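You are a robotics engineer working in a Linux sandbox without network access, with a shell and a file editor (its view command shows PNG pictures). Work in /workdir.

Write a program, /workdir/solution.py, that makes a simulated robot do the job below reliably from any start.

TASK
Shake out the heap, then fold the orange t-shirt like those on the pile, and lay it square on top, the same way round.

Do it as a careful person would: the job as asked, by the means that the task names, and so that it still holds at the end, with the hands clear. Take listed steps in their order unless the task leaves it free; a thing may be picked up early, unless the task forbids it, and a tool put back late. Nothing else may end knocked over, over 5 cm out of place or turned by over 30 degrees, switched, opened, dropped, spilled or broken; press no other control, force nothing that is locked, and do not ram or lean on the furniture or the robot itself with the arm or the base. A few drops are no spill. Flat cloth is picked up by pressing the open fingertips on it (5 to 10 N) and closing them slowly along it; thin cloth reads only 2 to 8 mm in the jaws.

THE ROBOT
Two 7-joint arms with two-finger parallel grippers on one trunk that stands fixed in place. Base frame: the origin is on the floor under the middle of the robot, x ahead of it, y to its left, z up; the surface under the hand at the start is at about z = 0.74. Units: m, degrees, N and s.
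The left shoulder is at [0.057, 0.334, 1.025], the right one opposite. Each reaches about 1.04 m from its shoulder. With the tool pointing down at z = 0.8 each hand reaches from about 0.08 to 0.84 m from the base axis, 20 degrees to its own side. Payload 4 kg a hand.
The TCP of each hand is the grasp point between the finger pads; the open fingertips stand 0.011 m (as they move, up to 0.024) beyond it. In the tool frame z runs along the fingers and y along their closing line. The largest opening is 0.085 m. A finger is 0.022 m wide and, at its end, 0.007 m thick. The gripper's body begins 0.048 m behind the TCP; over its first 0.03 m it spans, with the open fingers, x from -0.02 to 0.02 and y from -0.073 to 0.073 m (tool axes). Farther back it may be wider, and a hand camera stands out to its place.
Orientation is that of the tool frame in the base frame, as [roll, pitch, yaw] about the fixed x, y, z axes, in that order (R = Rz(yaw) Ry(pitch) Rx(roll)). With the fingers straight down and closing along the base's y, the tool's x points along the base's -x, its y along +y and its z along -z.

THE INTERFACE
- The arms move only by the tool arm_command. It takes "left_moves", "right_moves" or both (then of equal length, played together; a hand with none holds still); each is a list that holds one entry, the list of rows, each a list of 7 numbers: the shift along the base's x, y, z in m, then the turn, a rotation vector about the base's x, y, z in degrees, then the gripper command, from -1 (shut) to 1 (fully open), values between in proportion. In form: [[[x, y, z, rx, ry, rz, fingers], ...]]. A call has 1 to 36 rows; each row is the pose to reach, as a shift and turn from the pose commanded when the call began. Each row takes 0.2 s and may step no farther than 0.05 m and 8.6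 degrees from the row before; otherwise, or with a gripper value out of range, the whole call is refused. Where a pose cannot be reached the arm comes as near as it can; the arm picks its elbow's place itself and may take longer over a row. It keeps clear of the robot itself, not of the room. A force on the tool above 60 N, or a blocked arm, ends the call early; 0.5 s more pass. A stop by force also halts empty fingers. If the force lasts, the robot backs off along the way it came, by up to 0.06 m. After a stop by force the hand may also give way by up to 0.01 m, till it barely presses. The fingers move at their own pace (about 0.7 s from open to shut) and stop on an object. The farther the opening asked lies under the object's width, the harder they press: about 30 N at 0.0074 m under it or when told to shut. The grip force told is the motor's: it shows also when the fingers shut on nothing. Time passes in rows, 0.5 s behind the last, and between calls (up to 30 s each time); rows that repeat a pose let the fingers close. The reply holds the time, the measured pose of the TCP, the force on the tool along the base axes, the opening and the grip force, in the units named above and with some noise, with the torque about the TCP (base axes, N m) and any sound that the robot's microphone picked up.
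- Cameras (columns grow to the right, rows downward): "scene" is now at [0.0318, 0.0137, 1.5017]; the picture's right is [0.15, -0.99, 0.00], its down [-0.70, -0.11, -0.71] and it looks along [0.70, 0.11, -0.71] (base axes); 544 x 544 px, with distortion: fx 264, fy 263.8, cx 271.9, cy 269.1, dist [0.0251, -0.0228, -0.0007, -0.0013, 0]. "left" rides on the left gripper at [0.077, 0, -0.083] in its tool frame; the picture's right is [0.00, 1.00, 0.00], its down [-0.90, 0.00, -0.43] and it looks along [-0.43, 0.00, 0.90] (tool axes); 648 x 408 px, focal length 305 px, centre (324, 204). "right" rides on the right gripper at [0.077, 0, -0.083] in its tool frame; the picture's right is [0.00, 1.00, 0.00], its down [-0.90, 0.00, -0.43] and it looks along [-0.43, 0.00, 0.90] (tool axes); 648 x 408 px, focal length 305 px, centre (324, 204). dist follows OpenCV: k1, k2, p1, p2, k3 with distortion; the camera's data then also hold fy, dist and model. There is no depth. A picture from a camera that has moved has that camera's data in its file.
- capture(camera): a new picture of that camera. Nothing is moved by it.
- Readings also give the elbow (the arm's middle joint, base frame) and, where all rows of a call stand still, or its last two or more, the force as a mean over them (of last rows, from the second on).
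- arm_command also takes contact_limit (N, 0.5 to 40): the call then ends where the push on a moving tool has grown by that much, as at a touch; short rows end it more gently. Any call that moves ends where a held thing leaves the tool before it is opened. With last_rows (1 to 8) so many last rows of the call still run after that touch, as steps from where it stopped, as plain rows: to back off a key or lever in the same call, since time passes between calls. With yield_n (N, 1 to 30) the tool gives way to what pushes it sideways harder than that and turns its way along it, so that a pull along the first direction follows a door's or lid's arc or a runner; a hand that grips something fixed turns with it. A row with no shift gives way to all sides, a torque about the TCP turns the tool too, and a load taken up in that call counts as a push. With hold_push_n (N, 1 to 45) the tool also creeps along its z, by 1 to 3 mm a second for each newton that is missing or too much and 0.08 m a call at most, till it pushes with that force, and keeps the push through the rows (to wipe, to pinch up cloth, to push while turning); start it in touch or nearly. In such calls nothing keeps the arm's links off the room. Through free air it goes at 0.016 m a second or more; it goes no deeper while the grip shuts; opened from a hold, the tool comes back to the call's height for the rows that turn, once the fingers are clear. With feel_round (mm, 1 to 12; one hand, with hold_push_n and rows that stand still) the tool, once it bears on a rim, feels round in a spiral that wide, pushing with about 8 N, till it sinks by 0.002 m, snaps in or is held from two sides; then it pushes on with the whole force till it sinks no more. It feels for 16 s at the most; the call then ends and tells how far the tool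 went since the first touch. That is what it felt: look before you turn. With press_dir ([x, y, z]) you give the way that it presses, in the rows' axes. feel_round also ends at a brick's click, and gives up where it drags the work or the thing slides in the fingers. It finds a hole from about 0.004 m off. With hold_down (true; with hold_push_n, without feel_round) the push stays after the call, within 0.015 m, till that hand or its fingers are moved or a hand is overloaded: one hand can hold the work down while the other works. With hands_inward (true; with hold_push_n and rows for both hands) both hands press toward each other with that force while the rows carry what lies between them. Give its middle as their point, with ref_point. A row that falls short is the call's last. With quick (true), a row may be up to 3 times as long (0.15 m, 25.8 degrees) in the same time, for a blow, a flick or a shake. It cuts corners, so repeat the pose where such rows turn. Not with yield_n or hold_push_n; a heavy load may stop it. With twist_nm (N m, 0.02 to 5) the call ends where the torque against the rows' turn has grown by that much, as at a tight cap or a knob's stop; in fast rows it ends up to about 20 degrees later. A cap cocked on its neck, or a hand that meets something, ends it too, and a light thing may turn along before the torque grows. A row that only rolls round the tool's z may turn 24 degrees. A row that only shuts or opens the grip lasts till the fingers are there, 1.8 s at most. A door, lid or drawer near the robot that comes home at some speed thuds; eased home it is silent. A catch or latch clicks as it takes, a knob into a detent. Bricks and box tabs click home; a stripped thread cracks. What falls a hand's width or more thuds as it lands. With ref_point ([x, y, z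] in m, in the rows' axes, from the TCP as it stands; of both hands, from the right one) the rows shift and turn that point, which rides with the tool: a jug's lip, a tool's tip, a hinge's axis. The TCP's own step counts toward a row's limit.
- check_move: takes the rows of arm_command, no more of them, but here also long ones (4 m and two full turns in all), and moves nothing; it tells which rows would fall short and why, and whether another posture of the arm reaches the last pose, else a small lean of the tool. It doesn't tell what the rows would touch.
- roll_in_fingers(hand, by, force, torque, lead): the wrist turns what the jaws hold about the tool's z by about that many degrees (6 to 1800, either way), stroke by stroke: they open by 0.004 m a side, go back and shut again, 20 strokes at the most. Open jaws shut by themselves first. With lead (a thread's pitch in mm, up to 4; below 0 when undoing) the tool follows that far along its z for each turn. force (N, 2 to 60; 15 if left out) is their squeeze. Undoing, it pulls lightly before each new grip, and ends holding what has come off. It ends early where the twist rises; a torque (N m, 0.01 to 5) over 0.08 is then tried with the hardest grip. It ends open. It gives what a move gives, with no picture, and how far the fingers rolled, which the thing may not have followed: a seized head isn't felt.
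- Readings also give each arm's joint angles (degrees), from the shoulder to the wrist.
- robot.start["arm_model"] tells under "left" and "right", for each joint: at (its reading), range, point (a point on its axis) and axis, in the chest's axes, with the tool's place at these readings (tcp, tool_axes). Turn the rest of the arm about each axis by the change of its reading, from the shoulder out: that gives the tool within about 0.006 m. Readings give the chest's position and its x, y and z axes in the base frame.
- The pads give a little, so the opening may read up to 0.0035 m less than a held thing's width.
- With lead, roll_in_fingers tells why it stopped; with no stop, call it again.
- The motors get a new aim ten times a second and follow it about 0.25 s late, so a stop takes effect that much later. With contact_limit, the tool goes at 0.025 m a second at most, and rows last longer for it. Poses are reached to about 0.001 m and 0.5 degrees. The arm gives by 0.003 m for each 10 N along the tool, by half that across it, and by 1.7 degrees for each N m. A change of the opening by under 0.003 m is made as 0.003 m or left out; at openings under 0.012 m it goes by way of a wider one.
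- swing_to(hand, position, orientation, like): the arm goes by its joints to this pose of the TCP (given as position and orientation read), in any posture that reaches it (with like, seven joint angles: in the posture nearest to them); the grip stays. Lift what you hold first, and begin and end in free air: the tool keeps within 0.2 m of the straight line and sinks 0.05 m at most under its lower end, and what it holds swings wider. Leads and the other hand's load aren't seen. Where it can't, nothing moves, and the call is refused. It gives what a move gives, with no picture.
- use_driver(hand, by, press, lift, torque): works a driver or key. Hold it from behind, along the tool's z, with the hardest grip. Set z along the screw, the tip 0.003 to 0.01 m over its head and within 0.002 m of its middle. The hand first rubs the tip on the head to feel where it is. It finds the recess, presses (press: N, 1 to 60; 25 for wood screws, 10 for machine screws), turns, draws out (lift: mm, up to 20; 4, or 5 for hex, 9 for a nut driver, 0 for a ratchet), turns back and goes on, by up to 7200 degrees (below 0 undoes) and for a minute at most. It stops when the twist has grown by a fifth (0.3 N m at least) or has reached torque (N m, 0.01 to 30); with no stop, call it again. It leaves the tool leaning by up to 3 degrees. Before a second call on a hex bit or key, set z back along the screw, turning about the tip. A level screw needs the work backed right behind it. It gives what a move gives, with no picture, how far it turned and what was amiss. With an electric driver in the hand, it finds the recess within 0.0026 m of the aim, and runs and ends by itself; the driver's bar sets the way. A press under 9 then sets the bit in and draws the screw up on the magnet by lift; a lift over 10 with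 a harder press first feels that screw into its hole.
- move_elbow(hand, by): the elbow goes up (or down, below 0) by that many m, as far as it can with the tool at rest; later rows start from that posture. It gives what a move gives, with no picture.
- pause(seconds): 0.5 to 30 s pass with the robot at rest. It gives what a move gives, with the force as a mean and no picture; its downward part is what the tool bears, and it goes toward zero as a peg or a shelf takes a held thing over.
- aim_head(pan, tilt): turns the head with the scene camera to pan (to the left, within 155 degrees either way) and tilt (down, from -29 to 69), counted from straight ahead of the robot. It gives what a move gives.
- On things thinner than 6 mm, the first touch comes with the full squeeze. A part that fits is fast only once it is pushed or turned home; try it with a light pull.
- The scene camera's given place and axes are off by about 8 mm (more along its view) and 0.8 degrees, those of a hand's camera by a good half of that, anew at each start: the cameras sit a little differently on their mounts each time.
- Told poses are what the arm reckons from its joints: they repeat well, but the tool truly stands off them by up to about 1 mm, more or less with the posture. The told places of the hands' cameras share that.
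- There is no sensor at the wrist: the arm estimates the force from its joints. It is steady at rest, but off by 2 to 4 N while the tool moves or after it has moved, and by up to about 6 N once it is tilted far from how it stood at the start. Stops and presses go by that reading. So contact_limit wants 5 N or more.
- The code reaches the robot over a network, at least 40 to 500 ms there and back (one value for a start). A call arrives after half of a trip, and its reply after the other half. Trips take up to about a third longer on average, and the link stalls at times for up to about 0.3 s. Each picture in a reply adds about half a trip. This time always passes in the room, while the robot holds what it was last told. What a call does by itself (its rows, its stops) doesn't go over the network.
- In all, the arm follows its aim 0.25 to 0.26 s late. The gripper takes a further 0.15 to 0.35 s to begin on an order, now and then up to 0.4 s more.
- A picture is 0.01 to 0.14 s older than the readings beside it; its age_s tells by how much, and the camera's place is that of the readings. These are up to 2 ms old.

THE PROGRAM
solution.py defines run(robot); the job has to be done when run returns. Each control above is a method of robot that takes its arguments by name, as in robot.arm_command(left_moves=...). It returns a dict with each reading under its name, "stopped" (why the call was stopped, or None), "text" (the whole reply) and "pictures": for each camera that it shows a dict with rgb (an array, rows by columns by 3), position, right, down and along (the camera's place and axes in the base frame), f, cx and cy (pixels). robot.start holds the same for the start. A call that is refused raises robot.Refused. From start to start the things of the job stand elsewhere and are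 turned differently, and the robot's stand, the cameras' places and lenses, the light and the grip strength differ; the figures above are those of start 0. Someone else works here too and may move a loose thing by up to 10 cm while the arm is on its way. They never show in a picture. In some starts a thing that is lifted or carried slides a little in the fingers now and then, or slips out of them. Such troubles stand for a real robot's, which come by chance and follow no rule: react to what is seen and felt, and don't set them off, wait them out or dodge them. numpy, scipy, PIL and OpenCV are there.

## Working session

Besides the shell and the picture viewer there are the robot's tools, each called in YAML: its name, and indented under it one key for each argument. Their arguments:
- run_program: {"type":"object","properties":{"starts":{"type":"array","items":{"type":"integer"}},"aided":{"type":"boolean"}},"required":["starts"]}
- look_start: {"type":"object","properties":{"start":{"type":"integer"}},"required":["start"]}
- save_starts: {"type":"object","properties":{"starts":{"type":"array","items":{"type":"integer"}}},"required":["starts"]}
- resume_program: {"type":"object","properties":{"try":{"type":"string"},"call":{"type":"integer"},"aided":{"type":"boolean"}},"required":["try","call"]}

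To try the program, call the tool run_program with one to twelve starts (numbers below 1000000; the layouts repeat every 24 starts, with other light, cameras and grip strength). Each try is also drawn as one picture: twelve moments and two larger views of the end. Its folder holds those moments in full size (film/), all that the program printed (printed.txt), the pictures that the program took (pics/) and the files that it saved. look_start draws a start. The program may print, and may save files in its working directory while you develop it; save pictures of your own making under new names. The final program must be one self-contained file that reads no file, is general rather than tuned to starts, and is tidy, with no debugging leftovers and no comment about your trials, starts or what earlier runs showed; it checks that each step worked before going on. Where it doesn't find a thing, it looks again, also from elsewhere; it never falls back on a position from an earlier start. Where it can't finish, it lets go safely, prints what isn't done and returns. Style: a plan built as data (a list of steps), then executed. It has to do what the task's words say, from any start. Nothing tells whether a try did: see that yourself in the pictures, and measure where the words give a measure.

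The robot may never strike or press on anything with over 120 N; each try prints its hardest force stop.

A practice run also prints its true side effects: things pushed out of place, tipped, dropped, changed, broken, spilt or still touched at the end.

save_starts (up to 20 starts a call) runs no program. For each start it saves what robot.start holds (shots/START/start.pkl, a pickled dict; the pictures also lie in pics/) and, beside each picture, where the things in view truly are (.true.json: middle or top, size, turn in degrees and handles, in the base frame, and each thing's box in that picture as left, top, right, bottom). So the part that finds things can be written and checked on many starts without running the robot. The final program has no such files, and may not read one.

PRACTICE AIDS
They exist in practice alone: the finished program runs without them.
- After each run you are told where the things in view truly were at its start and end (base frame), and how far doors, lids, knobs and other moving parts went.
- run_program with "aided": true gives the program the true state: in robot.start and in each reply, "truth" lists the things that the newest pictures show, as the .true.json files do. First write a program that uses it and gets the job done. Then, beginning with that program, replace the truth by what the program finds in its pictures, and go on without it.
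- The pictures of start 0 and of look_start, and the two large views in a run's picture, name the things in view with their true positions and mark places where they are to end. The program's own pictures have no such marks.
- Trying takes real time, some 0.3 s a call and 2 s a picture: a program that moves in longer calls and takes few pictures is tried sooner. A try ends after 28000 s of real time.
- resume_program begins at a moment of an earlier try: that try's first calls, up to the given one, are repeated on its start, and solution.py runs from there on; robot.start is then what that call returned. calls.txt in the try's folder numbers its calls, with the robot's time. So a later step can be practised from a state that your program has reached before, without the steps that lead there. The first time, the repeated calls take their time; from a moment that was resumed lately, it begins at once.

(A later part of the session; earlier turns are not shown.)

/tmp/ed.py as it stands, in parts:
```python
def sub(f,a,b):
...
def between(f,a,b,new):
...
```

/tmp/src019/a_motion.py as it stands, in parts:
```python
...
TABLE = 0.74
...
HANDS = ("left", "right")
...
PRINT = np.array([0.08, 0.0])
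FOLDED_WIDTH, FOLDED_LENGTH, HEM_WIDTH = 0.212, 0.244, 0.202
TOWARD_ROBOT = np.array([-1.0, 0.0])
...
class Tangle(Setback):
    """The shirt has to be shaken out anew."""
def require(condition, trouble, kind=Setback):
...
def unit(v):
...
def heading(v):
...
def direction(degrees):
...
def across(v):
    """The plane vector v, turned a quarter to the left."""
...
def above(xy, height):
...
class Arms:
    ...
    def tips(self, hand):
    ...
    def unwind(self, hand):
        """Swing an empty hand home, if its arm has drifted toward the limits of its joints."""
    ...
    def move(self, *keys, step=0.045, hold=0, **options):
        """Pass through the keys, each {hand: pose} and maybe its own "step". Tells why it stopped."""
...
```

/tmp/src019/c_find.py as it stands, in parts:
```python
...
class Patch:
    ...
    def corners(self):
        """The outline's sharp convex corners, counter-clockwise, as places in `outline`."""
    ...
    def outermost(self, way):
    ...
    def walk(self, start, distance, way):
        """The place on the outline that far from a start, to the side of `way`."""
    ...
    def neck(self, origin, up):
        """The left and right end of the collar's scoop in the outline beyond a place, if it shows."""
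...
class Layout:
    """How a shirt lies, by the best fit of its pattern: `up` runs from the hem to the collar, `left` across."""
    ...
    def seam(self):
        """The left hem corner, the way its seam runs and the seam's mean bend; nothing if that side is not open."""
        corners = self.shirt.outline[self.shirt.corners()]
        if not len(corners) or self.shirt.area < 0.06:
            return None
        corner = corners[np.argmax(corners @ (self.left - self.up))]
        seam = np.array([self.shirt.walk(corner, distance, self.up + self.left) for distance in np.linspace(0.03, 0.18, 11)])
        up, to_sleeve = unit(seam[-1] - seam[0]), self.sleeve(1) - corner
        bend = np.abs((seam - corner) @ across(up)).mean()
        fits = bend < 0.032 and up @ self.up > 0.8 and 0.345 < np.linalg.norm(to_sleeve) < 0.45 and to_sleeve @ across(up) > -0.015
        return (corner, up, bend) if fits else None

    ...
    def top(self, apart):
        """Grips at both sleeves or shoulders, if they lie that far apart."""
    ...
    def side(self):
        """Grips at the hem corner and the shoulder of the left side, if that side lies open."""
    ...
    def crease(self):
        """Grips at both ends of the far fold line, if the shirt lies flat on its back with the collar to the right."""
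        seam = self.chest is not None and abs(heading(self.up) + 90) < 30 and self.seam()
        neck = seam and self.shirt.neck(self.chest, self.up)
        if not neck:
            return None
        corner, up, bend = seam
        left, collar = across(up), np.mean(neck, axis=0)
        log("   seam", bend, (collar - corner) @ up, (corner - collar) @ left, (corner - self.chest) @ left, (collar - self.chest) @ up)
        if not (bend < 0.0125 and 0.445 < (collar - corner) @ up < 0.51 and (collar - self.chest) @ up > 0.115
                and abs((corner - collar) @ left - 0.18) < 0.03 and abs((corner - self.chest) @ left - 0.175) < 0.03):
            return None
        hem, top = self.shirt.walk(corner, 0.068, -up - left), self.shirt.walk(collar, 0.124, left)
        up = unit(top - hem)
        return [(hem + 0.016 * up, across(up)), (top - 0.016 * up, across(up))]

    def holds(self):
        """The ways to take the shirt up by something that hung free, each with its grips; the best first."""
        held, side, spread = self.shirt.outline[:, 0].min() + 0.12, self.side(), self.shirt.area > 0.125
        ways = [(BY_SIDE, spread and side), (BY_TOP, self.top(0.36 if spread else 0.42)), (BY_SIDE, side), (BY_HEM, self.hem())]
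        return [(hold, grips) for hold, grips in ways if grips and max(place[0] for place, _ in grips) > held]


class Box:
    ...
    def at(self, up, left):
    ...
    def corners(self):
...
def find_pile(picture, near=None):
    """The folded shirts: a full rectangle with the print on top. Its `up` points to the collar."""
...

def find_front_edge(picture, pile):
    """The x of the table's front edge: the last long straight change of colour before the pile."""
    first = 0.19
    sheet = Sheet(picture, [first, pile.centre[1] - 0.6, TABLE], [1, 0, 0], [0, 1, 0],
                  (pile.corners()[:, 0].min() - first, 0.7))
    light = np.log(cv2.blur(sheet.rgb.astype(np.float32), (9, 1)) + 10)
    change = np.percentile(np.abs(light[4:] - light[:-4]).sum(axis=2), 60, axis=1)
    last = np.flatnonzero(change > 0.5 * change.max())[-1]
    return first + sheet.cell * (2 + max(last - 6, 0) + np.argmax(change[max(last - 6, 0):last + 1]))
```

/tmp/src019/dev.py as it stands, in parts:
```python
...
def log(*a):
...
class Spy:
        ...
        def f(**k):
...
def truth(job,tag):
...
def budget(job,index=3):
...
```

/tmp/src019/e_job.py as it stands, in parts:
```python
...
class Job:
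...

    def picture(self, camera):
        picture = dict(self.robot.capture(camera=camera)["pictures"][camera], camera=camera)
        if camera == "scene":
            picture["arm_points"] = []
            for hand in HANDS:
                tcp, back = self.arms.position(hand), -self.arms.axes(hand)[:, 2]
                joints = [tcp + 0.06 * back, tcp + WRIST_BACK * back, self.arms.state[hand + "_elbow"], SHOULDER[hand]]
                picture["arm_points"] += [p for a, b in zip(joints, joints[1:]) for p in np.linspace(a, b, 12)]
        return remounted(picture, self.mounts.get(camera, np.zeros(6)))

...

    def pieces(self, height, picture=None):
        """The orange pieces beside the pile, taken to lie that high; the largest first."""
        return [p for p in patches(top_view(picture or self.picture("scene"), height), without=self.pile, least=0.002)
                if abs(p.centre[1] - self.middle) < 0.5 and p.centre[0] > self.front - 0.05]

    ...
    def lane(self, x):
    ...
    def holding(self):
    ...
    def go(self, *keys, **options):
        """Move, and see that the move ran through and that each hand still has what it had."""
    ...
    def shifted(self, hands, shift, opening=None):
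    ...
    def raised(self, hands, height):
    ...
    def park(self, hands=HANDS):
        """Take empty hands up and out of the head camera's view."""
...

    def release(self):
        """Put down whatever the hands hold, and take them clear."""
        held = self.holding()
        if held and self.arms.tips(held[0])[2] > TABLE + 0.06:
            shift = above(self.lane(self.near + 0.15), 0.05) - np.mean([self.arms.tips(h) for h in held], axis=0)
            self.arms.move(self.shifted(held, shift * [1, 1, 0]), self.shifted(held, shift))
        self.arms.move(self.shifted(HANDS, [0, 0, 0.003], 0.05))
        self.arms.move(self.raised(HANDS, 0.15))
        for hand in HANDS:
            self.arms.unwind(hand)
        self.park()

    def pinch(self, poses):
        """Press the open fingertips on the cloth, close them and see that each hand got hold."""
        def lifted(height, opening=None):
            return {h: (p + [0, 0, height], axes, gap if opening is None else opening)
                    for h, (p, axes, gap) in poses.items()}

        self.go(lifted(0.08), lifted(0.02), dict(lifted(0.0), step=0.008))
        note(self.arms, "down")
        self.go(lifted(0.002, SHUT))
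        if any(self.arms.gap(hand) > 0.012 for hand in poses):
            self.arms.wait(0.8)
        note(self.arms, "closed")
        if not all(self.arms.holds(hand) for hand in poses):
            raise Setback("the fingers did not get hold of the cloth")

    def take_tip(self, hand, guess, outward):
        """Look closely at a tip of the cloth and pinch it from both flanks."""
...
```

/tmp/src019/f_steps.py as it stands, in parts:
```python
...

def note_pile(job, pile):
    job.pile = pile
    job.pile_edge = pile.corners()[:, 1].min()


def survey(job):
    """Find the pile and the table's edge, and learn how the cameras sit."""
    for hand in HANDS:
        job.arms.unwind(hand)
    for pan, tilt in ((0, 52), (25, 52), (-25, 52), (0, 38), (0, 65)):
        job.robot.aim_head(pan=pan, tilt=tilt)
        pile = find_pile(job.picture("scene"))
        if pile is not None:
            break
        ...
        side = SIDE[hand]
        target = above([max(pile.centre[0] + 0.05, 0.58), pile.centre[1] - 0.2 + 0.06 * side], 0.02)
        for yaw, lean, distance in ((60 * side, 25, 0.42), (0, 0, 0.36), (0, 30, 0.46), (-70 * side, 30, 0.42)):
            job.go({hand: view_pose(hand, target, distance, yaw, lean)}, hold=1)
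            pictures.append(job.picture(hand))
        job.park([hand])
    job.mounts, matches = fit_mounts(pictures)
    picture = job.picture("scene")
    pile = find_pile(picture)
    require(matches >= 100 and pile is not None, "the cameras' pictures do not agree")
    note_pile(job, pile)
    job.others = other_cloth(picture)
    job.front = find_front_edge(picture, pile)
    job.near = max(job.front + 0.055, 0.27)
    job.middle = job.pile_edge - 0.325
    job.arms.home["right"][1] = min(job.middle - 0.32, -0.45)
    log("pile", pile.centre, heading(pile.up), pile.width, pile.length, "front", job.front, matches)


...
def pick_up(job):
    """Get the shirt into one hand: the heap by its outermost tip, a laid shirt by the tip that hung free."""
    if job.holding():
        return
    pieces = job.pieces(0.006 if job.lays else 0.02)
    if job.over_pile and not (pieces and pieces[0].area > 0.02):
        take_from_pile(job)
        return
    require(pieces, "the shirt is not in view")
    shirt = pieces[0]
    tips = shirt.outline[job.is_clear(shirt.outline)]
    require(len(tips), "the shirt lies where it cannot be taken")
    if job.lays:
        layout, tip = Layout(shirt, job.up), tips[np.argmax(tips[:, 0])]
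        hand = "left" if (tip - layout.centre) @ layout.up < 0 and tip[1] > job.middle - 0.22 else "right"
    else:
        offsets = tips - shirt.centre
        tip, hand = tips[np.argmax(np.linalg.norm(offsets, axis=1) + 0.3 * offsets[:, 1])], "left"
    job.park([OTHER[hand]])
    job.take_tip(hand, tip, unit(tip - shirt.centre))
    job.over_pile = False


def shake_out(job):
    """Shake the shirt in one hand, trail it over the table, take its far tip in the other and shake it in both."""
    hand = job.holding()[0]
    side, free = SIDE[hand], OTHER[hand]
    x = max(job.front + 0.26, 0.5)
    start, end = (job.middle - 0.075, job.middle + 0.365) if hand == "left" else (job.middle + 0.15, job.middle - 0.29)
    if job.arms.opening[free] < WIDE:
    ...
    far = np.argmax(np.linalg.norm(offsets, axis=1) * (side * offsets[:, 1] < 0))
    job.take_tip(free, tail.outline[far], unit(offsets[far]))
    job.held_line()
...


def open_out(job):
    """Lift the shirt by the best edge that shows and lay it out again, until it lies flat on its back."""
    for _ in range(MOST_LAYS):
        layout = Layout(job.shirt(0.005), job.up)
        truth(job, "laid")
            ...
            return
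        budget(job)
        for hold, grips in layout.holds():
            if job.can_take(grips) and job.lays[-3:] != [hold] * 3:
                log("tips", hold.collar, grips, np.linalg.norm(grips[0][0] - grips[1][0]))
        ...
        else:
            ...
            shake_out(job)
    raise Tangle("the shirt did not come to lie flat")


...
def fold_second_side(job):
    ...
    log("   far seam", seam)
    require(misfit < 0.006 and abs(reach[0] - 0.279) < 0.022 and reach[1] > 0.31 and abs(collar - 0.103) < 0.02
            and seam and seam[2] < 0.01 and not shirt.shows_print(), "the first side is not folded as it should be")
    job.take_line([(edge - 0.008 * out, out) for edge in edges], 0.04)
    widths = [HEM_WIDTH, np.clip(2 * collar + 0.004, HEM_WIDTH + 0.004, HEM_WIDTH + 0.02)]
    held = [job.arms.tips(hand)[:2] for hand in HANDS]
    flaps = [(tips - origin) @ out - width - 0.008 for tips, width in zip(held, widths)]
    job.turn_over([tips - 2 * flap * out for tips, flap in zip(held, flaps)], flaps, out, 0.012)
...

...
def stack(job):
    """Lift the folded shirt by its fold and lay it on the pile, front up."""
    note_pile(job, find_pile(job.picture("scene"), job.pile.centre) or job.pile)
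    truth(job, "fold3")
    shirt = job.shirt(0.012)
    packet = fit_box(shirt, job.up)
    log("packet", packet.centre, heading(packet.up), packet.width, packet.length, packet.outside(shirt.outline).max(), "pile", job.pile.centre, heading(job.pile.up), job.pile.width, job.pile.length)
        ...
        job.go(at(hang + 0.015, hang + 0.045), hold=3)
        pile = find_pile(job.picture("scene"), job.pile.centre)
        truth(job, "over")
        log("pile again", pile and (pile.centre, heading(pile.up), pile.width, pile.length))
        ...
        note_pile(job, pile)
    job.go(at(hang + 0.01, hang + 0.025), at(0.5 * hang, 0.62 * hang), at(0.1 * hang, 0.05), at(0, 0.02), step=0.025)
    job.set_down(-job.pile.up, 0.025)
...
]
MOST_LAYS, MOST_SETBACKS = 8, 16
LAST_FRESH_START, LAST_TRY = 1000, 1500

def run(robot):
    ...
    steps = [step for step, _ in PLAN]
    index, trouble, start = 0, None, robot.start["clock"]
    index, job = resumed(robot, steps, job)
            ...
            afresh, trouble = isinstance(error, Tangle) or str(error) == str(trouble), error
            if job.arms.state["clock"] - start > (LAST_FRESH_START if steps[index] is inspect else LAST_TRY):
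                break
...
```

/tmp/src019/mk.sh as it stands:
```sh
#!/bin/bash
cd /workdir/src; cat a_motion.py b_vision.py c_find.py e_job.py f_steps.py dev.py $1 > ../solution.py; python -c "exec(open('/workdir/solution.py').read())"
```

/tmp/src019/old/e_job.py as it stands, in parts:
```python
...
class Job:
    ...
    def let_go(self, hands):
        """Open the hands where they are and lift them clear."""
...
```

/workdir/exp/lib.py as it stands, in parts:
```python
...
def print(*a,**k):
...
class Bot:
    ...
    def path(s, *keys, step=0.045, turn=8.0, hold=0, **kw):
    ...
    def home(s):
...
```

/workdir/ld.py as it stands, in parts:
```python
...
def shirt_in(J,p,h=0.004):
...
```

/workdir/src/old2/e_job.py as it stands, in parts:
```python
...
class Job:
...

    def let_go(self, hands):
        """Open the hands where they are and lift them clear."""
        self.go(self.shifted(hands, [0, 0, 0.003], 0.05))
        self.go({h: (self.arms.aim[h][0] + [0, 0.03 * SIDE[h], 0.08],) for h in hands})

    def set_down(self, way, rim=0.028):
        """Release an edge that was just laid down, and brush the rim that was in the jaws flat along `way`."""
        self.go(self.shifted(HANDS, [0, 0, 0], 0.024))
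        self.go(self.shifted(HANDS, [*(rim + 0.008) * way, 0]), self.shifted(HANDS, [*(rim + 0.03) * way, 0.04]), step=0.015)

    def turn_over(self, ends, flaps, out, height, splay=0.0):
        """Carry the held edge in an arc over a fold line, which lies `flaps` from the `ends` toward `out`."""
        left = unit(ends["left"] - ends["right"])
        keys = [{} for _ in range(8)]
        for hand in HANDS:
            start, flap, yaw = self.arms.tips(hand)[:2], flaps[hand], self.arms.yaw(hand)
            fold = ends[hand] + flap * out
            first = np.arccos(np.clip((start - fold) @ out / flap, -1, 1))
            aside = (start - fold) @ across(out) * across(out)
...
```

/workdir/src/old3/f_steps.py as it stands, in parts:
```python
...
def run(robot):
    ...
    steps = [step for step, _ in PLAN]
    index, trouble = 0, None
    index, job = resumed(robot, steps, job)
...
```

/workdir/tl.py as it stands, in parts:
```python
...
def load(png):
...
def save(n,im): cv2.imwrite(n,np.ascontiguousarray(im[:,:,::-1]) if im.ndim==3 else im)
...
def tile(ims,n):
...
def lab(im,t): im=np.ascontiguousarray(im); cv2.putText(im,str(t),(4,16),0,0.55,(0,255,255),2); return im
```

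```bash
cd /workdir; sed -n 98,130p runs/019_start7/log.txt | cut -c1-230; grep -E "^#(15[0-9]|16[0-9]) " runs/019_start7/text.txt | cut -c1-330; ls runs/019_start7/pics/*.png | tail -14; python - <<'EOF'
import sys,glob; sys.path.insert(0,'/workdir')
from tl import *
fs=sorted(glob.glob('/workdir/runs/019_start7/pics/*.png'))
fs=[f for f in fs if not f.split('/')[-1].startswith('000')][35:43]
ims=[lab(cv2.resize(load(f)['rgb'],(500,500) if 'scene' in f else (500,315)),f.split('/')[-1]) for f in fs]
ims=[np.pad(i,((0,500-i.shape[0]),(0,0),(0,0))) for i in ims]
save('/workdir/view/a.png',tile(ims,4))
EOF
```

```text
tip left [0.652 0.198] [0.5479 0.8366] [0.619  0.1742] [0.4669 0.8843]
[ 4985s clk 392.6] down l:[0.614, 0.161, 0.765] F[-2.3, 1.0, 7.8] g0.0408 r:[0.5, -0.561, 1.03] F[-1.5, 0.3, -0.3] g0.0852 
[ 5010s clk 393.9] closed l:[0.614, 0.16, 0.767] F[-1.6, 0.9, 6.1] g0.0057 r:[0.5, -0.561, 1.03] F[-1.3, 0.2, -0.3] g0.0852 
[ 5010s clk 393.9] == #168 shake_out l:[0.614, 0.16, 0.767] F[-1.6, 0.9, 6.1] g0.0057 r:[0.5, -0.561, 1.03] F[-1.3, 0.2, -0.3] g0.0852 
[ 5192s clk 406.9] #173 pic40 trail l:[0.551, 0.123, 1.005] F[-1.0, -0.4, 0.4] g0.0036 r:[0.5, -0.562, 1.03] F[-1.6, -1.0, 1.1] g0.0852 
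    T {'corners': [[0.444, 0.045, 0.804], [0.425, -0.147, 0.759], [0.594, -0.108, 0.742], [0.557, 0.152, 0.874]], 'top_z': 0.996, 'own_corners': [[0.582, -0.115, 0.757], [0.468, -0.115, 0.742], [0.584, -0.024, 0.747], [0.549, 0.07
tip right [ 0.438 -0.148] [-0.3872 -0.922 ] [ 0.4307 -0.1489] [-0.4729 -0.8811]
[ 5270s clk 413.6] down l:[0.552, 0.123, 1.005] F[-1.4, 0.1, 2.1] g0.0036 r:[0.437, -0.136, 0.764] F[-0.8, -0.7, 7.1] g0.0405 
[ 5288s clk 414.9] closed l:[0.552, 0.123, 1.005] F[-1.4, -0.1, 1.9] g0.0036 r:[0.438, -0.136, 0.766] F[-1.3, -0.6, 7.0] g0.0048 
[ 5474s clk 427.5] stretch 0.422 l:[0.596, -0.01, 1.356] F[-1.1, -2.9, 2.6] g0.0033 r:[0.592, -0.465, 1.358] F[-1.1, 4.5, -0.7] g0.0045 stopped in row 10 (left hand): the force on the tool changed
[ 5478s clk 427.5] #181 pic42 hang l:[0.596, -0.01, 1.356] F[-1.1, -2.9, 2.6] g0.0033 r:[0.592, -0.465, 1.358] F[-1.1, 4.5, -0.7] g0.0045 stopped in row 10 (left hand): the force on the tool changed
    T {'corners': [[0.584, -0.019, 1.157], [0.6, -0.469, 1.349], [0.636, -0.452, 1.237], [0.621, -0.014, 1.293]], 'top_z': 1.366, 'own_corners': [[0.598, -0.348, 1.049], [0.605, -0.443, 1.307], [0.632, -0.317, 1.191], [0.584, -0.0
[ 5641s clk 442.7] == #186 open_out l:[0.501, 0.451, 1.03] F[-1.9, 0.8, -0.2] g0.0852 r:[0.5, -0.562, 1.03] F[-2.1, 0.0, 0.4] g0.0852 
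[ 5643s clk 442.7] #187 pic43 laid l:[0.501, 0.451, 1.03] F[-1.9, 0.8, -0.2] g0.0852 r:[0.5, -0.562, 1.03] F[-2.1, 0.0, 0.4] g0.0852 
    T {'corners': [[0.317, -0.01, 0.75], [0.319, -0.442, 0.753], [0.64, -0.325, 0.742], [0.495, 0.006, 0.744]], 'top_z': 0.773, 'own_corners': [[0.631, -0.329, 0.742], [0.404, -0.436, 0.742], [0.505, -0.305, 0.756], [0.48, 0.006, 
layout 126.0000 0.1048 None
tips 180 [(array([ 0.4838, -0.0023]), array([-0.6853,  0.7283])), (array([ 0.3448, -0.4375]), array([ 0.5373, -0.8434]))] 0.4569
[ 5661s clk 446.9] down l:[0.485, -0.002, 0.764] F[0.6, -0.9, 5.3] g0.0399 r:[0.345, -0.437, 0.765] F[-1.3, -0.2, 9.1] g0.0411 
[ 5697s clk 449.4] closed l:[0.485, -0.002, 0.765] F[-1.7, -0.7, 4.8] g0.0036 r:[0.345, -0.436, 0.767] F[-1.8, 1.6, 9.5] g0.0048 
[ 5829s clk 458.0] stretch 0.461 l:[0.6, 0.003, 1.299] F[-1.9, -0.5, -0.2] g0.0036 r:[0.595, -0.477, 1.301] F[-0.6, 1.5, -0.3] g0.0048 
[ 5833s clk 458.0] #193 pic44 hang l:[0.6, 0.003, 1.299] F[-1.9, -0.5, -0.2] g0.0036 r:[0.595, -0.477, 1.301] F[-0.6, 1.5, -0.3] g0.0048 
    T {'corners': [[0.603, -0.001, 1.294], [0.59, -0.494, 1.271], [0.669, -0.45, 1.236], [0.612, 0.005, 1.286]], 'top_z': 1.311, 'own_corners': [[0.636, -0.303, 1.048], [0.618, -0.436, 1.265], [0.656, -0.303, 1.187], [0.607, -0.00
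[ 6005s clk 473.9] #199 pic45 laid l:[0.501, 0.452, 1.031] F[-1.2, -2.0, 0.4] g0.0852 r:[0.5, -0.561, 1.031] F[-2.4, 0.0, 1.1] g0.0849 
    T {'corners': [[0.323, 0.001, 0.755], [0.311, -0.484, 0.761], [0.457, -0.459, 0.745], [0.472, -0.084, 0.763]], 'top_z': 0.779, 'own_corners': [[0.586, -0.277, 0.744], [0.366, -0.433, 0.749], [0.455, -0.295, 0.754], [0.325, -0.
layout 138.0000 0.0760 None
OUT OF TIME
#150 arm_command clock: 352.1 | left_position: [0.5361, 0.1887, 1.2584] | left_orientation: [175.7, -18.6, -2.7] | left_joint angles: [-18.4, 25.2, -71.0, 52.0, 33.9, 98.7, -32.5] | left_elbow: [0.2219, 0.3941, 1.4078] | right_position: [0.4999, -0.5614, 1.0298] | right_orientation: [179.6, -0.2, -0.1] | right_joint angles: [-52
#151 arm_command clock: 356.2 | left_position: [0.5409, -0.2976, 1.3503] | left_orientation: [118.5, -6.5, 34.0] | left_joint angles: [37.7, 38.2, -50.8, 34.1, 47.0, 55.6, -97.9] | left_elbow: [0.2678, 0.18, 1.3591] | right_position: [0.5, -0.5614, 1.0297] | right_orientation: [179.6, -0.2, -0.1] | right_joint angles: [-52.0, 32
#152 arm_command clock: 360.3 | left_position: [0.5407, -0.2981, 1.3501] | left_orientation: [118.5, -6.6, 34.0] | left_joint angles: [38.3, 37.7, -47.9, 34.2, 44.3, 54.9, -97.3] | left_elbow: [0.2631, 0.179, 1.3609] | right_position: [0.4999, -0.5614, 1.0297] | right_orientation: [179.7, -0.2, -0.1] | right_joint angles: [-52.0
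#153 pause clock: 361.8 | left_position: [0.5407, -0.298, 1.3503] | left_orientation: [118.5, -6.6, 34.0] | left_joint angles: [38.3, 37.7, -47.9, 34.2, 44.3, 54.9, -97.2] | left_elbow: [0.2631, 0.179, 1.3609] | right_position: [0.4999, -0.5614, 1.0297] | right_orientation: [179.6, -0.2, -0.1] | right_joint angles: [-52.0, 32.6,
#154 arm_command clock: 365.8 | left_position: [0.5529, 0.1245, 1.0034] | left_orientation: [-179.7, -0.1, 49.8] | left_joint angles: [-0.4, 40.2, -46.9, 68.1, 28.4, 83.1, -92.5] | left_elbow: [0.3281, 0.3389, 1.3491] | right_position: [0.4999, -0.5615, 1.0297] | right_orientation: [179.7, -0.2, -0.1] | right_joint angles: [-52.
#156 arm_command clock: 370.4 | left_position: [0.5535, 0.1242, 1.0037] | left_orientation: [-179.7, -0.2, 49.9] | left_joint angles: [-0.2, 40.3, -46.7, 67.9, 28.5, 83.3, -92.5] | left_elbow: [0.3281, 0.338, 1.349] | right_position: [0.6699, 0.0501, 0.9069] | right_orientation: [-176.9, -16.3, -0.5] | right_joint angles: [23.3,
#157 arm_command clock: 371.3 | left_position: [0.5531, 0.1233, 1.0035] | left_orientation: [-179.7, -0.2, 49.8] | left_joint angles: [-0.1, 40.3, -46.7, 67.8, 28.5, 83.3, -92.6] | left_elbow: [0.3289, 0.3381, 1.3491] | left hand out of reach, approached as far as the arm can: row 1 (row 1: the arm would meet the other arm; shor
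#158 arm_command clock: 373.5 | left_position: [0.5535, 0.1234, 1.0067] | left_orientation: [-179.7, -0.2, 49.8] | left_joint angles: [0.0, 40.1, -46.7, 67.5, 28.4, 83.6, -92.4] | left_elbow: [0.3279, 0.3379, 1.3491] | right_position: [0.6702, 0.0517, 0.9105] | right_orientation: [-176.9, -16.3, -0.5] | right_joint angles: [23.5
#159 arm_command clock: 374.3 | left_position: [0.5535, 0.1235, 1.0067] | left_orientation: [-179.7, -0.2, 49.8] | left_joint angles: [0.0, 40.1, -46.7, 67.5, 28.4, 83.6, -92.4] | left_elbow: [0.3279, 0.3379, 1.3491] | right_position: [0.6702, 0.0516, 0.9103] | right_orientation: [-176.9, -16.3, -0.5] | right_joint angles: [23.5
#160 swing_to clock: 379.3 | left_position: [0.5, 0.4503, 1.0294] | left_orientation: [179.8, 0.1, 0.3] | left_joint angles: [-52.0, 34.1, -63.4, 81.8, 30.2, 82.6, -11.5] | left_elbow: [0.1949, 0.5181, 1.376] | right_position: [0.6701, 0.0516, 0.9105] | right_orientation: [-176.9, -16.3, -0.5] | right_joint angles: [23.5, 55.8, 
#161 swing_to clock: 383.8 | left_position: [0.5001, 0.45, 1.0295] | left_orientation: [179.9, 0.1, 0.3] | left_joint angles: [-51.9, 34.1, -63.4, 81.8, 30.2, 82.6, -11.5] | left_elbow: [0.1961, 0.5179, 1.3761] | right_position: [0.5003, -0.5614, 1.0303] | right_orientation: [179.9, -0.1, 0.0] | right_joint angles: [-59.1, 38.8,
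#162 arm_command clock: 385.4 | left_position: [0.4998, 0.4498, 1.0301] | left_orientation: [-179.6, 0.0, -0.3] | left_joint angles: [-51.8, 33.8, -63.4, 82.0, 30.5, 82.5, -11.3] | left_elbow: [0.1952, 0.5158, 1.3768] | right_position: [0.4998, -0.5615, 1.0299] | right_orientation: [179.9, -0.1, 0.0] | right_joint angles: [-59.1
#164 arm_command clock: 386.6 | left_position: [0.4999, 0.4498, 1.03] | left_orientation: [-179.7, 0.0, -0.3] | left_joint angles: [-51.8, 33.9, -63.4, 82.0, 30.5, 82.5, -11.3] | left_elbow: [0.1952, 0.5158, 1.3768] | right_position: [0.4998, -0.5615, 1.0298] | right_orientation: [179.9, -0.1, 0.0] | right_joint angles: [-59.1, 
#165 arm_command clock: 389.0 | left_position: [0.5965, 0.1973, 0.9017] | left_orientation: [-179.5, -13.0, -0.2] | left_joint angles: [-13.0, 42.3, -49.6, 90.5, 46.5, 55.3, -51.0] | left_elbow: [0.3309, 0.4001, 1.339] | right_position: [0.4998, -0.5615, 1.0298] | right_orientation: [179.9, -0.1, -0.1] | right_joint angles: [-59
#167 arm_command clock: 392.6 | left_position: [0.6143, 0.1614, 0.7652] | left_orientation: [179.9, -0.1, 61.7] | left_joint angles: [0.9, 58.1, -32.0, 75.6, 33.2, 55.5, -101.1] | left_elbow: [0.4159, 0.3311, 1.2502] | right_position: [0.4998, -0.5614, 1.0298] | right_orientation: [179.9, -0.1, 0.0] | right_joint angles: [-59.1,
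#168 arm_command clock: 393.9 | left_position: [0.6138, 0.1605, 0.7671] | left_orientation: [179.9, 0.0, 61.8] | left_joint angles: [0.9, 57.9, -32.0, 75.7, 33.0, 55.5, -101.2] | left_elbow: [0.4149, 0.3311, 1.2511] | right_position: [0.4998, -0.5614, 1.0298] | right_orientation: [179.9, -0.1, 0.0] | right_joint angles: [-59.1, 
#169 arm_command clock: 398.1 | left_position: [0.5387, -0.3004, 1.3517] | left_orientation: [118.7, -6.7, 33.9] | left_joint angles: [39.9, 37.4, -44.3, 33.1, 41.3, 55.1, -96.1] | left_elbow: [0.258, 0.174, 1.362] | right_position: [0.4999, -0.5614, 1.0298] | right_orientation: [179.9, -0.1, 0.0] | right_joint angles: [-59.1, 3
runs/019_start7/pics/156_scene.png
runs/019_start7/pics/157_scene.png
runs/019_start7/pics/162_scene.png
runs/019_start7/pics/168_left.png
runs/019_start7/pics/174_scene.png
runs/019_start7/pics/185_scene.png
runs/019_start7/pics/194_scene.png
runs/019_start7/pics/197_left.png
runs/019_start7/pics/205_scene.png
runs/019_start7/pics/207_right.png
runs/019_start7/pics/213_scene.png
runs/019_start7/pics/219_scene.png
runs/019_start7/pics/225_scene.png
runs/019_start7/pics/231_scene.png
```

View /workdir/view/a.png

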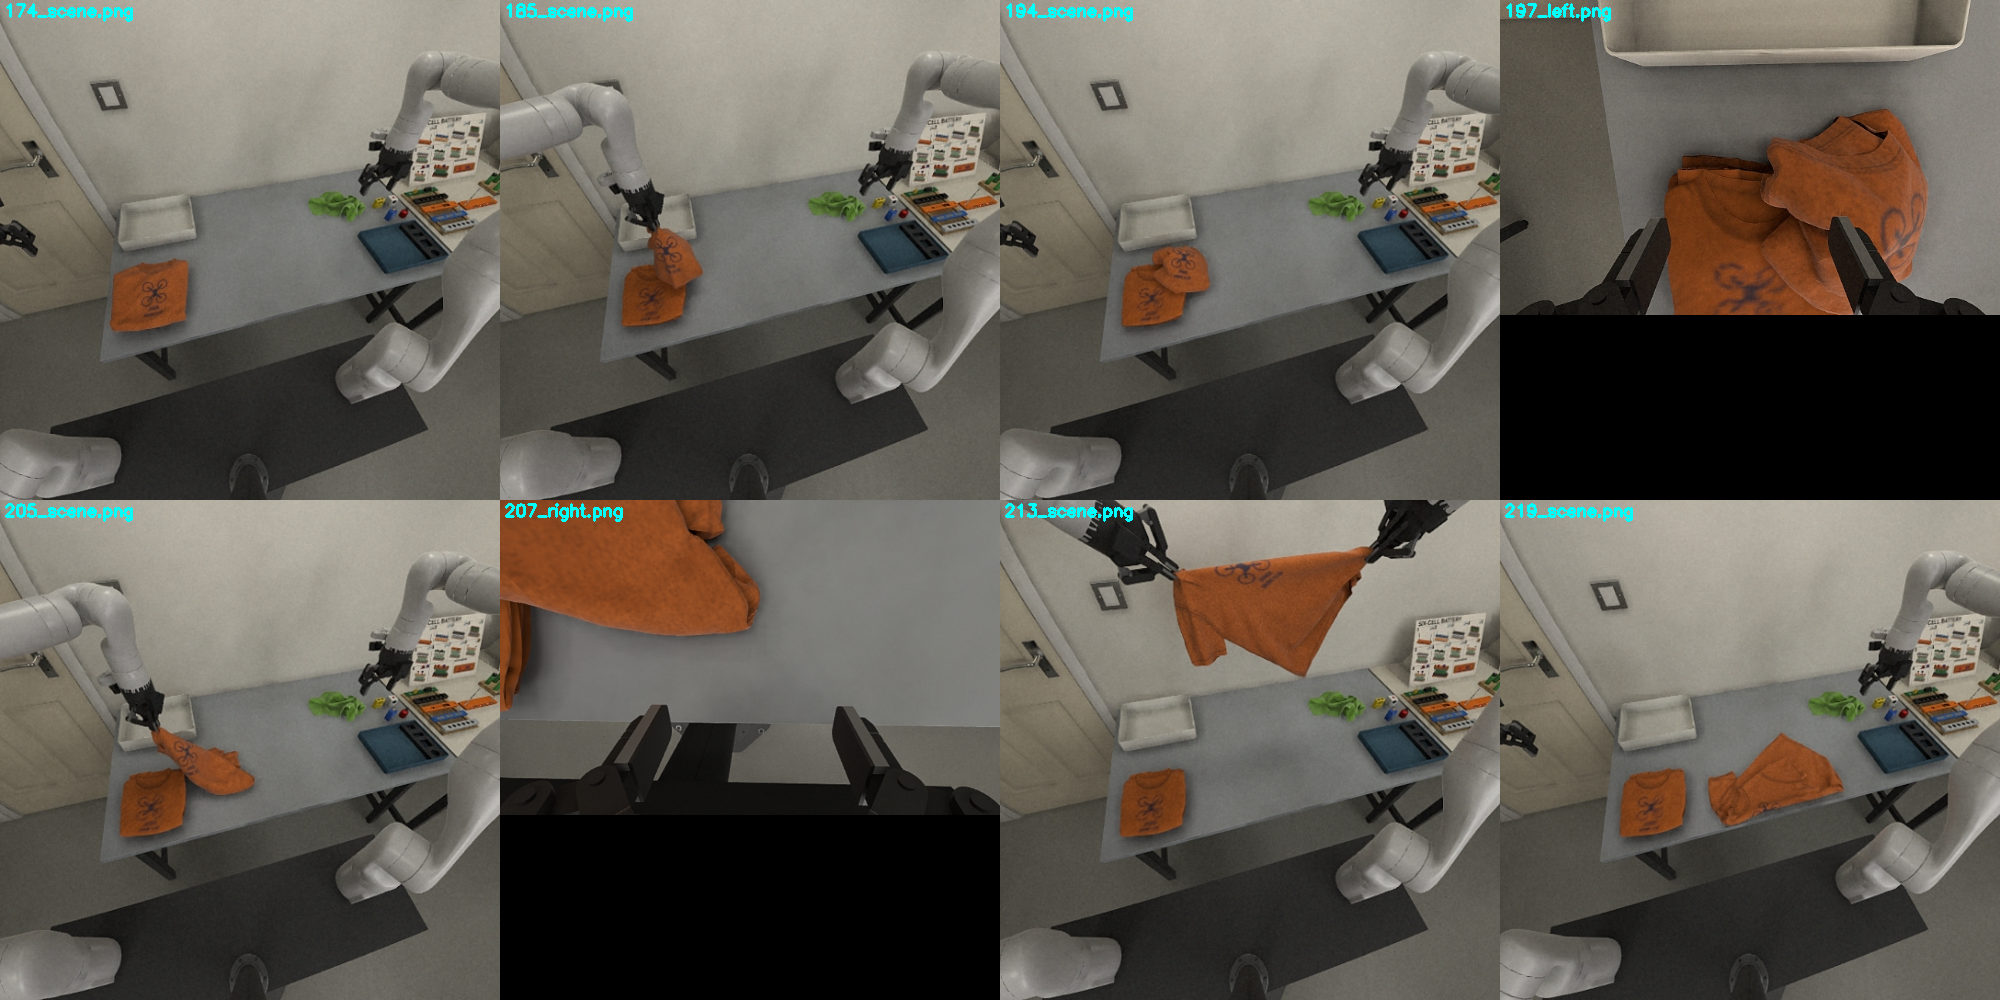

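```bash
cd /workdir; for s in 1 6 7 9 10 11 12; do grep -A1 "close4" runs/019_start$s/log.txt | tail -1; done; cat > /tmp/s4.py <<'EOF'
import sys; sys.path.insert(0,'/workdir')
import ld
from ld import *
ld.log=lambda *a:None
D=sum([pickle.load(open(f,'rb')) for f in sys.argv[1].split(',')],[])
for d in D:
    T=d['T']; oc=np.array(T['own_corners'])[:,:2]; ta=heading(np.array(T['neck'][:2])-oc[:2].mean(0))
    s=shirt_in(d['J'],d['p'],0.005); L=Layout(s,direction(90*round(ta/90))); t=heading(L.up)
    if not -125<t<-50 or s.area<0.14 or not L.seam(): continue
    c,up,b=L.seam()
    hemdir=unit(s.walk(c,0.2,-up-across(up))-c)
    nk=s.neck(L.centre+0.08*L.up,L.up)
    print(d['n'],f"t{t:.0f}/{ta:.0f} seam{heading(up):.0f} hemang{(heading(hemdir)-heading(up))%360-360:.0f} a{s.area:.3f} bend{b:.4f}",'' if not nk else f"neck along{(np.mean(nk,0)-c)@up:.3f} in{(c-np.mean(nk,0))@across(up):.3f} w{np.linalg.norm(nk[0]-nk[1]):.3f} ang{heading(nk[0]-nk[1])-heading(up):.0f}",'P' if L.chest is not None else '-','CREASE' if L.crease() else '')
EOF
python /tmp/s4.py /tmp/D16.pkl,/tmp/D17.pkl,/tmp/D18.pkl,/tmp/D19.pkl
```

```text
    T {'corners': [[0.296, 0.273, 0.797], [0.312, 0.076, 0.795], [0.534, 0.076, 0.787], [0.512, 0.305, 0.79]], 'top_z': 0.814, 'own_corners': [[0.509, 0.26, 0.794], [0.512, 0.102, 0.792], [0.462, 0.213, 0.786], [0.477, 0.177, 0.796]], 'lies_open': 0.3, 'neck': [0.542, 0.185, 0.783]}
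    T {'corners': [[0.392, 0.423, 0.803], [0.394, 0.225, 0.798], [0.636, 0.229, 0.791], [0.628, 0.418, 0.782]], 'top_z': 0.814, 'own_corners': [[0.594, 0.399, 0.783], [0.599, 0.243, 0.785], [0.544, 0.339, 0.788], [0.565, 0.305, 0.806]], 'lies_open': 0.31, 'neck': [0.636, 0.306, 0.779]}
    T {'corners': [[0.338, 0.096, 0.792], [0.561, 0.071, 0.788], [0.568, 0.295, 0.793], [0.365, 0.308, 0.798]], 'top_z': 0.817, 'own_corners': [[0.557, 0.272, 0.788], [0.542, 0.141, 0.796], [0.494, 0.216, 0.793], [0.515, 0.195, 0.803]], 'lies_open': 0.31, 'neck': [0.582, 0.173, 0.783]}
    T {'corners': [[0.316, 0.259, 0.79], [0.542, 0.217, 0.801], [0.558, 0.425, 0.799], [0.35, 0.455, 0.799]], 'top_z': 0.816, 'own_corners': [[0.541, 0.363, 0.798], [0.528, 0.254, 0.795], [0.494, 0.359, 0.792], [0.475, 0.293, 0.806]], 'lies_open': 0.28, 'neck': [0.558, 0.316, 0.784]}
    T {'corners': [[0.425, 0.35, 0.799], [0.453, 0.164, 0.8], [0.677, 0.198, 0.807], [0.649, 0.391, 0.788]], 'top_z': 0.821, 'own_corners': [[0.655, 0.372, 0.784], [0.652, 0.232, 0.809], [0.582, 0.293, 0.787], [0.604, 0.257, 0.801]], 'lies_open': 0.28, 'neck': [0.666, 0.278, 0.785]}
    T {'corners': [[0.403, 0.245, 0.796], [0.622, 0.217, 0.803], [0.634, 0.413, 0.807], [0.416, 0.44, 0.804]], 'top_z': 0.82, 'own_corners': [[0.635, 0.366, 0.791], [0.611, 0.254, 0.785], [0.558, 0.343, 0.791], [0.55, 0.31, 0.802]], 'lies_open': 0.28, 'neck': [0.633, 0.314, 0.786]}
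    T {'corners': [[0.324, 0.206, 0.799], [0.558, 0.196, 0.79], [0.566, 0.375, 0.801], [0.342, 0.394, 0.799]], 'top_z': 0.815, 'own_corners': [[0.56, 0.358, 0.786], [0.541, 0.248, 0.795], [0.459, 0.326, 0.786], [0.487, 0.232, 0.805]], 'lies_open': 0.27, 'neck': [0.566, 0.27, 0.788]}
017.4#125 t-84/-88 seam-88 hemang-87 a0.152 bend0.0102 neck along0.472 in0.159 w0.100 ang92 - 
017.13#136 t-84/-88 seam-86 hemang-90 a0.153 bend0.0061 neck along0.472 in0.172 w0.100 ang88 P CREASE
017.20#112 t-84/-83 seam-61 hemang-109 a0.141 bend0.0209  P 
017.21#75 t-90/-85 seam-75 hemang-99 a0.159 bend0.0136 neck along0.438 in0.217 w0.106 ang74 - 
017.21#87 t-90/-90 seam-88 hemang-92 a0.158 bend0.0015 neck along0.463 in0.201 w0.110 ang87 P CREASE
018.5#135 t-84/-89 seam-85 hemang-90 a0.157 bend0.0118 neck along0.480 in0.191 w0.107 ang85 P CREASE
018.16#75 t-84/-82 seam-80 hemang-88 a0.158 bend0.0029 neck along0.464 in0.192 w0.108 ang84 - 
018.16#87 t-84/-87 seam-87 hemang-88 a0.164 bend0.0069 neck along0.487 in0.165 w0.106 ang90 P CREASE
019.1#75 t-72/-72 seam-63 hemang-100 a0.146 bend0.0128 neck along0.426 in0.199 w0.092 ang76 - 
019.1#87 t-84/-84 seam-82 hemang-94 a0.169 bend0.0050 neck along0.460 in0.182 w0.100 ang91 P CREASE
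019.3#138 t-78/-80 seam-82 hemang-90 a0.171 bend0.0029 neck along0.481 in0.153 w0.102 ang93 - 
019.6#100 t-78/-77 seam-79 hemang-90 a0.169 bend0.0038 neck along0.465 in0.159 w0.108 ang96 P CREASE
019.7#100 t-66/-73 seam-68 hemang-96 a0.167 bend0.0056 neck along0.465 in0.177 w0.105 ang85 P CREASE
019.9#139 t-78/-78 seam-74 hemang-95 a0.166 bend0.0016 neck along0.452 in0.195 w0.100 ang83 - 
019.9#151 t-84/-84 seam-84 hemang-87 a0.165 bend0.0015 neck along0.478 in0.176 w0.104 ang93 P CREASE
019.10#101 t-78/-80 seam-74 hemang-95 a0.165 bend0.0018  P 
019.10#113 t-84/-83 seam-80 hemang-99 a0.165 bend0.0007 neck along0.453 in0.176 w0.108 ang87 - 
019.10#125 t-84/-91 seam-88 hemang-88 a0.161 bend0.0054 neck along0.479 in0.184 w0.105 ang88 P CREASE
019.11#75 t-84/-82 seam-83 hemang-88 a0.178 bend0.0048 neck along0.490 in0.156 w0.110 ang92 - 
019.11#87 t-84/-89 seam-88 hemang-90 a0.171 bend0.0056 neck along0.481 in0.180 w0.110 ang92 P CREASE
019.11#217 t-84/-79 seam-76 hemang-94 a0.169 bend0.0008 neck along0.469 in0.182 w0.114 ang83 - 
019.12#75 t-78/-77 seam-80 hemang-88 a0.165 bend0.0042 neck along0.475 in0.156 w0.102 ang90 - 
019.12#87 t-90/-93 seam-93 hemang-93 a0.159 bend0.0007 neck along0.461 in0.181 w0.106 ang92 P CREASE
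019.23#150 t-72/-70 seam-61 hemang-95 a0.170 bend0.0039 neck along0.448 in0.230 w0.110 ang78 P 
```

```bash
cd /workdir; cat /tmp/ed.py; cat > /tmp/e20.py <<'EOF'
exec(open('/tmp/ed.py').read())
sub('c_find.py','''        corners = self.shirt.outline[self.shirt.corners()]
        if not len(corners) or self.shirt.area < 0.06:
            return None
        corner = corners[np.argmax(corners @ (self.left - self.up))]
''','''        if self.shirt.area < 0.06:
            return None
        corner = self.shirt.outermost(self.left - self.up)
''')
sub('c_find.py','0.345 < np.linalg.norm(to_sleeve)','0.315 < np.linalg.norm(to_sleeve)')
sub('c_find.py','''        if not (bend < 0.0125 and 0.445 <''','''        if not (bend < 0.0125 and abs(heading(up) + 90) < 14 and 0.445 <''')
sub('c_find.py','self.shirt.walk(collar, 0.124, left)','self.shirt.walk(collar, 0.122, left)')
sub('c_find.py','.min() + 0.12, self.side()','.min() + 0.2, self.side()')
sub('c_find.py','self.top(0.36 if spread else 0.42)','self.top(0.32 if spread else 0.42)')
sub('a_motion.py','FOLDED_WIDTH, FOLDED_LENGTH, HEM_WIDTH = 0.212, 0.244, 0.202','FOLDED_WIDTH, FOLDED_LENGTH, HEM_WIDTH = 0.215, 0.244, 0.206')
sub('f_steps.py','''    widths = [HEM_WIDTH, np.clip(2 * collar + 0.004, HEM_WIDTH + 0.004, HEM_WIDTH + 0.02)]
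''','')
sub('f_steps.py','zip(held, widths)','zip(held, (HEM_WIDTH, FOLDED_WIDTH))')
sub('f_steps.py','abs(collar - 0.103) < 0.02','abs(collar - 0.105) < 0.017')
between('e_job.py','    def release(self):','    def pinch(self',"""    def let_go(self, hands):
        if hands:
            self.arms.move(self.shifted(hands, [0, 0, 0.003], 0.05))
            self.arms.move(self.raised(hands, 0.15))
            for hand in hands:
                self.arms.unwind(hand)
            self.park(hands)

    def release(self):
        \"\"\"Put down whatever the hands hold, and take them clear.\"\"\"
        held = self.holding()
        if held and self.arms.tips(held[0])[2] > TABLE + 0.06:
            self.let_go([hand for hand in HANDS if hand not in held])
            shift = above(self.lane(self.near + 0.15), 0.05) - np.mean([self.arms.tips(h) for h in held], axis=0)
            self.arms.move(self.shifted(held, shift * [1, 1, 0]), self.shifted(held, shift))
        self.let_go(HANDS)

""")
sub('e_job.py','''    def pieces(self''','''    def note_pile(self, picture, least=0.0):
        """Take the pile's place from a picture, if it shows and has moved that far; the work is done beside it."""
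        old = self.pile
        pile = find_pile(picture, old and old.centre)
        if pile is None or (old and (pile.up @ old.up < 0.8 or np.linalg.norm(pile.centre - old.centre) < least)):
            return False
        self.pile, self.pile_edge = pile, pile.corners()[:, 1].min()
        self.middle = self.pile_edge - 0.325
        self.arms.home["right"][1] = min(self.middle - 0.32, -0.45)
        return True

    def overview(self, least=0.015):
        """A picture with the head camera, from which the pile's place is kept up to date."""
        picture = self.picture("scene")
        self.note_pile(picture, least)
        return picture

    def pieces(self''')
sub('e_job.py','''    def picture(self, camera):''','''    def elapsed(self):
        return self.arms.state["clock"] - self.robot.start["clock"]

    def picture(self, camera):''')
between('f_steps.py','def note_pile(job','def survey','')
sub('f_steps.py','''    pile = find_pile(picture)
    require(matches >= 100 and pile is not None, "the cameras' pictures do not agree")
    note_pile(job, pile)
''','''    require(matches >= 100 and job.note_pile(picture), "the cameras' pictures do not agree")
''')
sub('f_steps.py','find_front_edge(picture, pile)','find_front_edge(picture, job.pile)')
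sub('f_steps.py','''    job.middle = job.pile_edge - 0.325
    job.arms.home["right"][1] = min(job.middle - 0.32, -0.45)
    log("pile", pile.centre, heading(pile.up), pile.width, pile.length,''','''    log("pile", job.pile.centre, heading(job.pile.up), job.pile.width, job.pile.length,''')
sub('f_steps.py','pieces = job.pieces(0.006 if job.lays else 0.02)','pieces = job.pieces(0.006 if job.lays else 0.02, job.overview())')
sub('f_steps.py','''    job.take_tip(free, tail''','''    require(-side * offsets[far, 1] > 0.19, "the shirt has not fallen open")
    job.take_tip(free, tail''')
sub('f_steps.py','''    for _ in range(MOST_LAYS):
        layout = Layout(job.shirt(0.005), job.up)''','''    while True:
        layout = Layout(job.shirt(0.005, job.overview()), job.up)''')
sub('f_steps.py','''        budget(job)
''','''        require(job.elapsed() < LAST_TRY, "the shirt did not come to lie flat")
        budget(job)
''')
sub('f_steps.py','job.lays[-3:] != [hold] * 3','job.lays[-5:] != [hold] * 5')
sub('f_steps.py','''    raise Tangle("the shirt did not come to lie flat")
''','')
sub('f_steps.py','''    note_pile(job, find_pile(job.picture("scene"), job.pile.centre) or job.pile)
    truth(job, "fold3")
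    shirt = job.shirt(0.012)
''','''    shirt = job.shirt(0.012, job.overview(0.0))
    truth(job, "fold3")
''')
between('f_steps.py','        pile = find_pile(job.picture("scene"), job.pile.centre)\n        truth(job, "over")','    job.go(at(hang + 0.01,','''        if not job.note_pile(job.picture("scene"), 0.015):
            break
        log("pile moved", job.pile.centre)
''')
sub('f_steps.py','''MOST_LAYS, MOST_SETBACKS = 8, 16
LAST_FRESH_START, LAST_TRY = 1000, 1500''','''MOST_SETBACKS = 16
LAST_FRESH_START, LAST_TRY = 750, 1200''')
sub('f_steps.py','index, trouble, start = 0, None, robot.start["clock"]','index, trouble = 0, None')
sub('f_steps.py','job.arms.state["clock"] - start >','job.elapsed() >')
EOF
python /tmp/e20.py && src/mk.sh t2.py && grep -n "trail" -A3 runs/019_start*/log.txt runs/018_start*/log.txt runs/017_start*/log.txt| grep -E "tip (left|right)|trail l" | sed -E 's/F\[[^]]*\]//g' | cut -c1-150 | python -c "
import sys,re
L=sys.stdin.read().split('\n'); o=[]
for a,b in zip(L,L[1:]):
    if 'trail l' in a and ' tip ' in b.replace('-tip',' tip') and '==' not in a:
        l=eval(re.search(r'l:(\[.*?\])',a).group(1)); r=eval(re.search(r'r:(\[.*?\])',a).group(1)); g=[float(x) for x in re.search(r'\[(.*?)\]',b.split('tip')[1]).group(1).split()]
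        h=l if 'right' in b else r
        o.append(round(abs(h[1]-g[1]),3))
print(sorted(o))"
```

```text
def sub(f,a,b):
    f='/workdir/src/'+f; s=open(f).read(); assert s.count(a)==1,(f,a,s.count(a)); open(f,'w').write(s.replace(a,b))
def between(f,a,b,new):
    f='/workdir/src/'+f; s=open(f).read(); i=s.index(a); j=s.index(b,i) if b else len(s); open(f,'w').write(s[:i]+new+s[j:])
[0.232, 0.235, 0.236, 0.237, 0.238, 0.241, 0.244, 0.247, 0.248, 0.248, 0.249, 0.249, 0.251, 0.252, 0.252, 0.253, 0.253, 0.254, 0.255, 0.255, 0.256, 0.257, 0.257, 0.257, 0.258, 0.26, 0.26, 0.26, 0.264, 0.264, 0.268, 0.269, 0.269, 0.27, 0.271, 0.274, 0.276, 0.305, 0.31, 0.321, 0.322, 0.33, 0.332, 0.333, 0.336, 0.339, 0.34, 0.349, 0.353, 0.353, 0.355, 0.355, 0.362, 0.364, 0.372, 0.373, 0.375, 0.377, 0.378, 0.379, 0.383, 0.386, 0.389, 0.389, 0.391, 0.394, 0.394, 0.395, 0.397, 0.4, 0.404, 0.405, 0.406, 0.406, 0.407, 0.41, 0.41, 0.412, 0.413, 0.415, 0.419, 0.421, 0.421, 0.429, 0.432, 0.44, 0.443, 0.444, 0.445, 0.446, 0.447, 0.45]
```

```bash
cd /workdir; sed -i 's/s=shirt_in(d\[.J.\],d\[.p.\]);/s=shirt_in(d["J"],d["p"],0.005);/' /tmp/v6.py; python /tmp/v6.py /tmp/D19.pkl None 0.0034 v | grep -E "17#52|#213|#187|15#1|19#123|19#87"
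```

```text
019.3#213 a0.129 up0/2 TOP ['TOP']
019.7#187 a0.105 up126/113  []
019.15#113 a0.093 up-114/-106 SIDE ['SIDE']
019.15#139 a0.100 up-120/-95  []
019.15#150 a0.072 up-132/-110  []
019.15#177 a0.098 up-30/-62 TOP ['TOP', 'SIDE']
019.15#188 a0.122 up180/-176 HEM ['HEM']
019.17#52 a0.123 up102/105  ['HEM']
019.19#87 a0.143 up18/17 TOP ['TOP']
019.19#123 a0.162 up-72/-73 HEM ['TOP', 'HEM']
```

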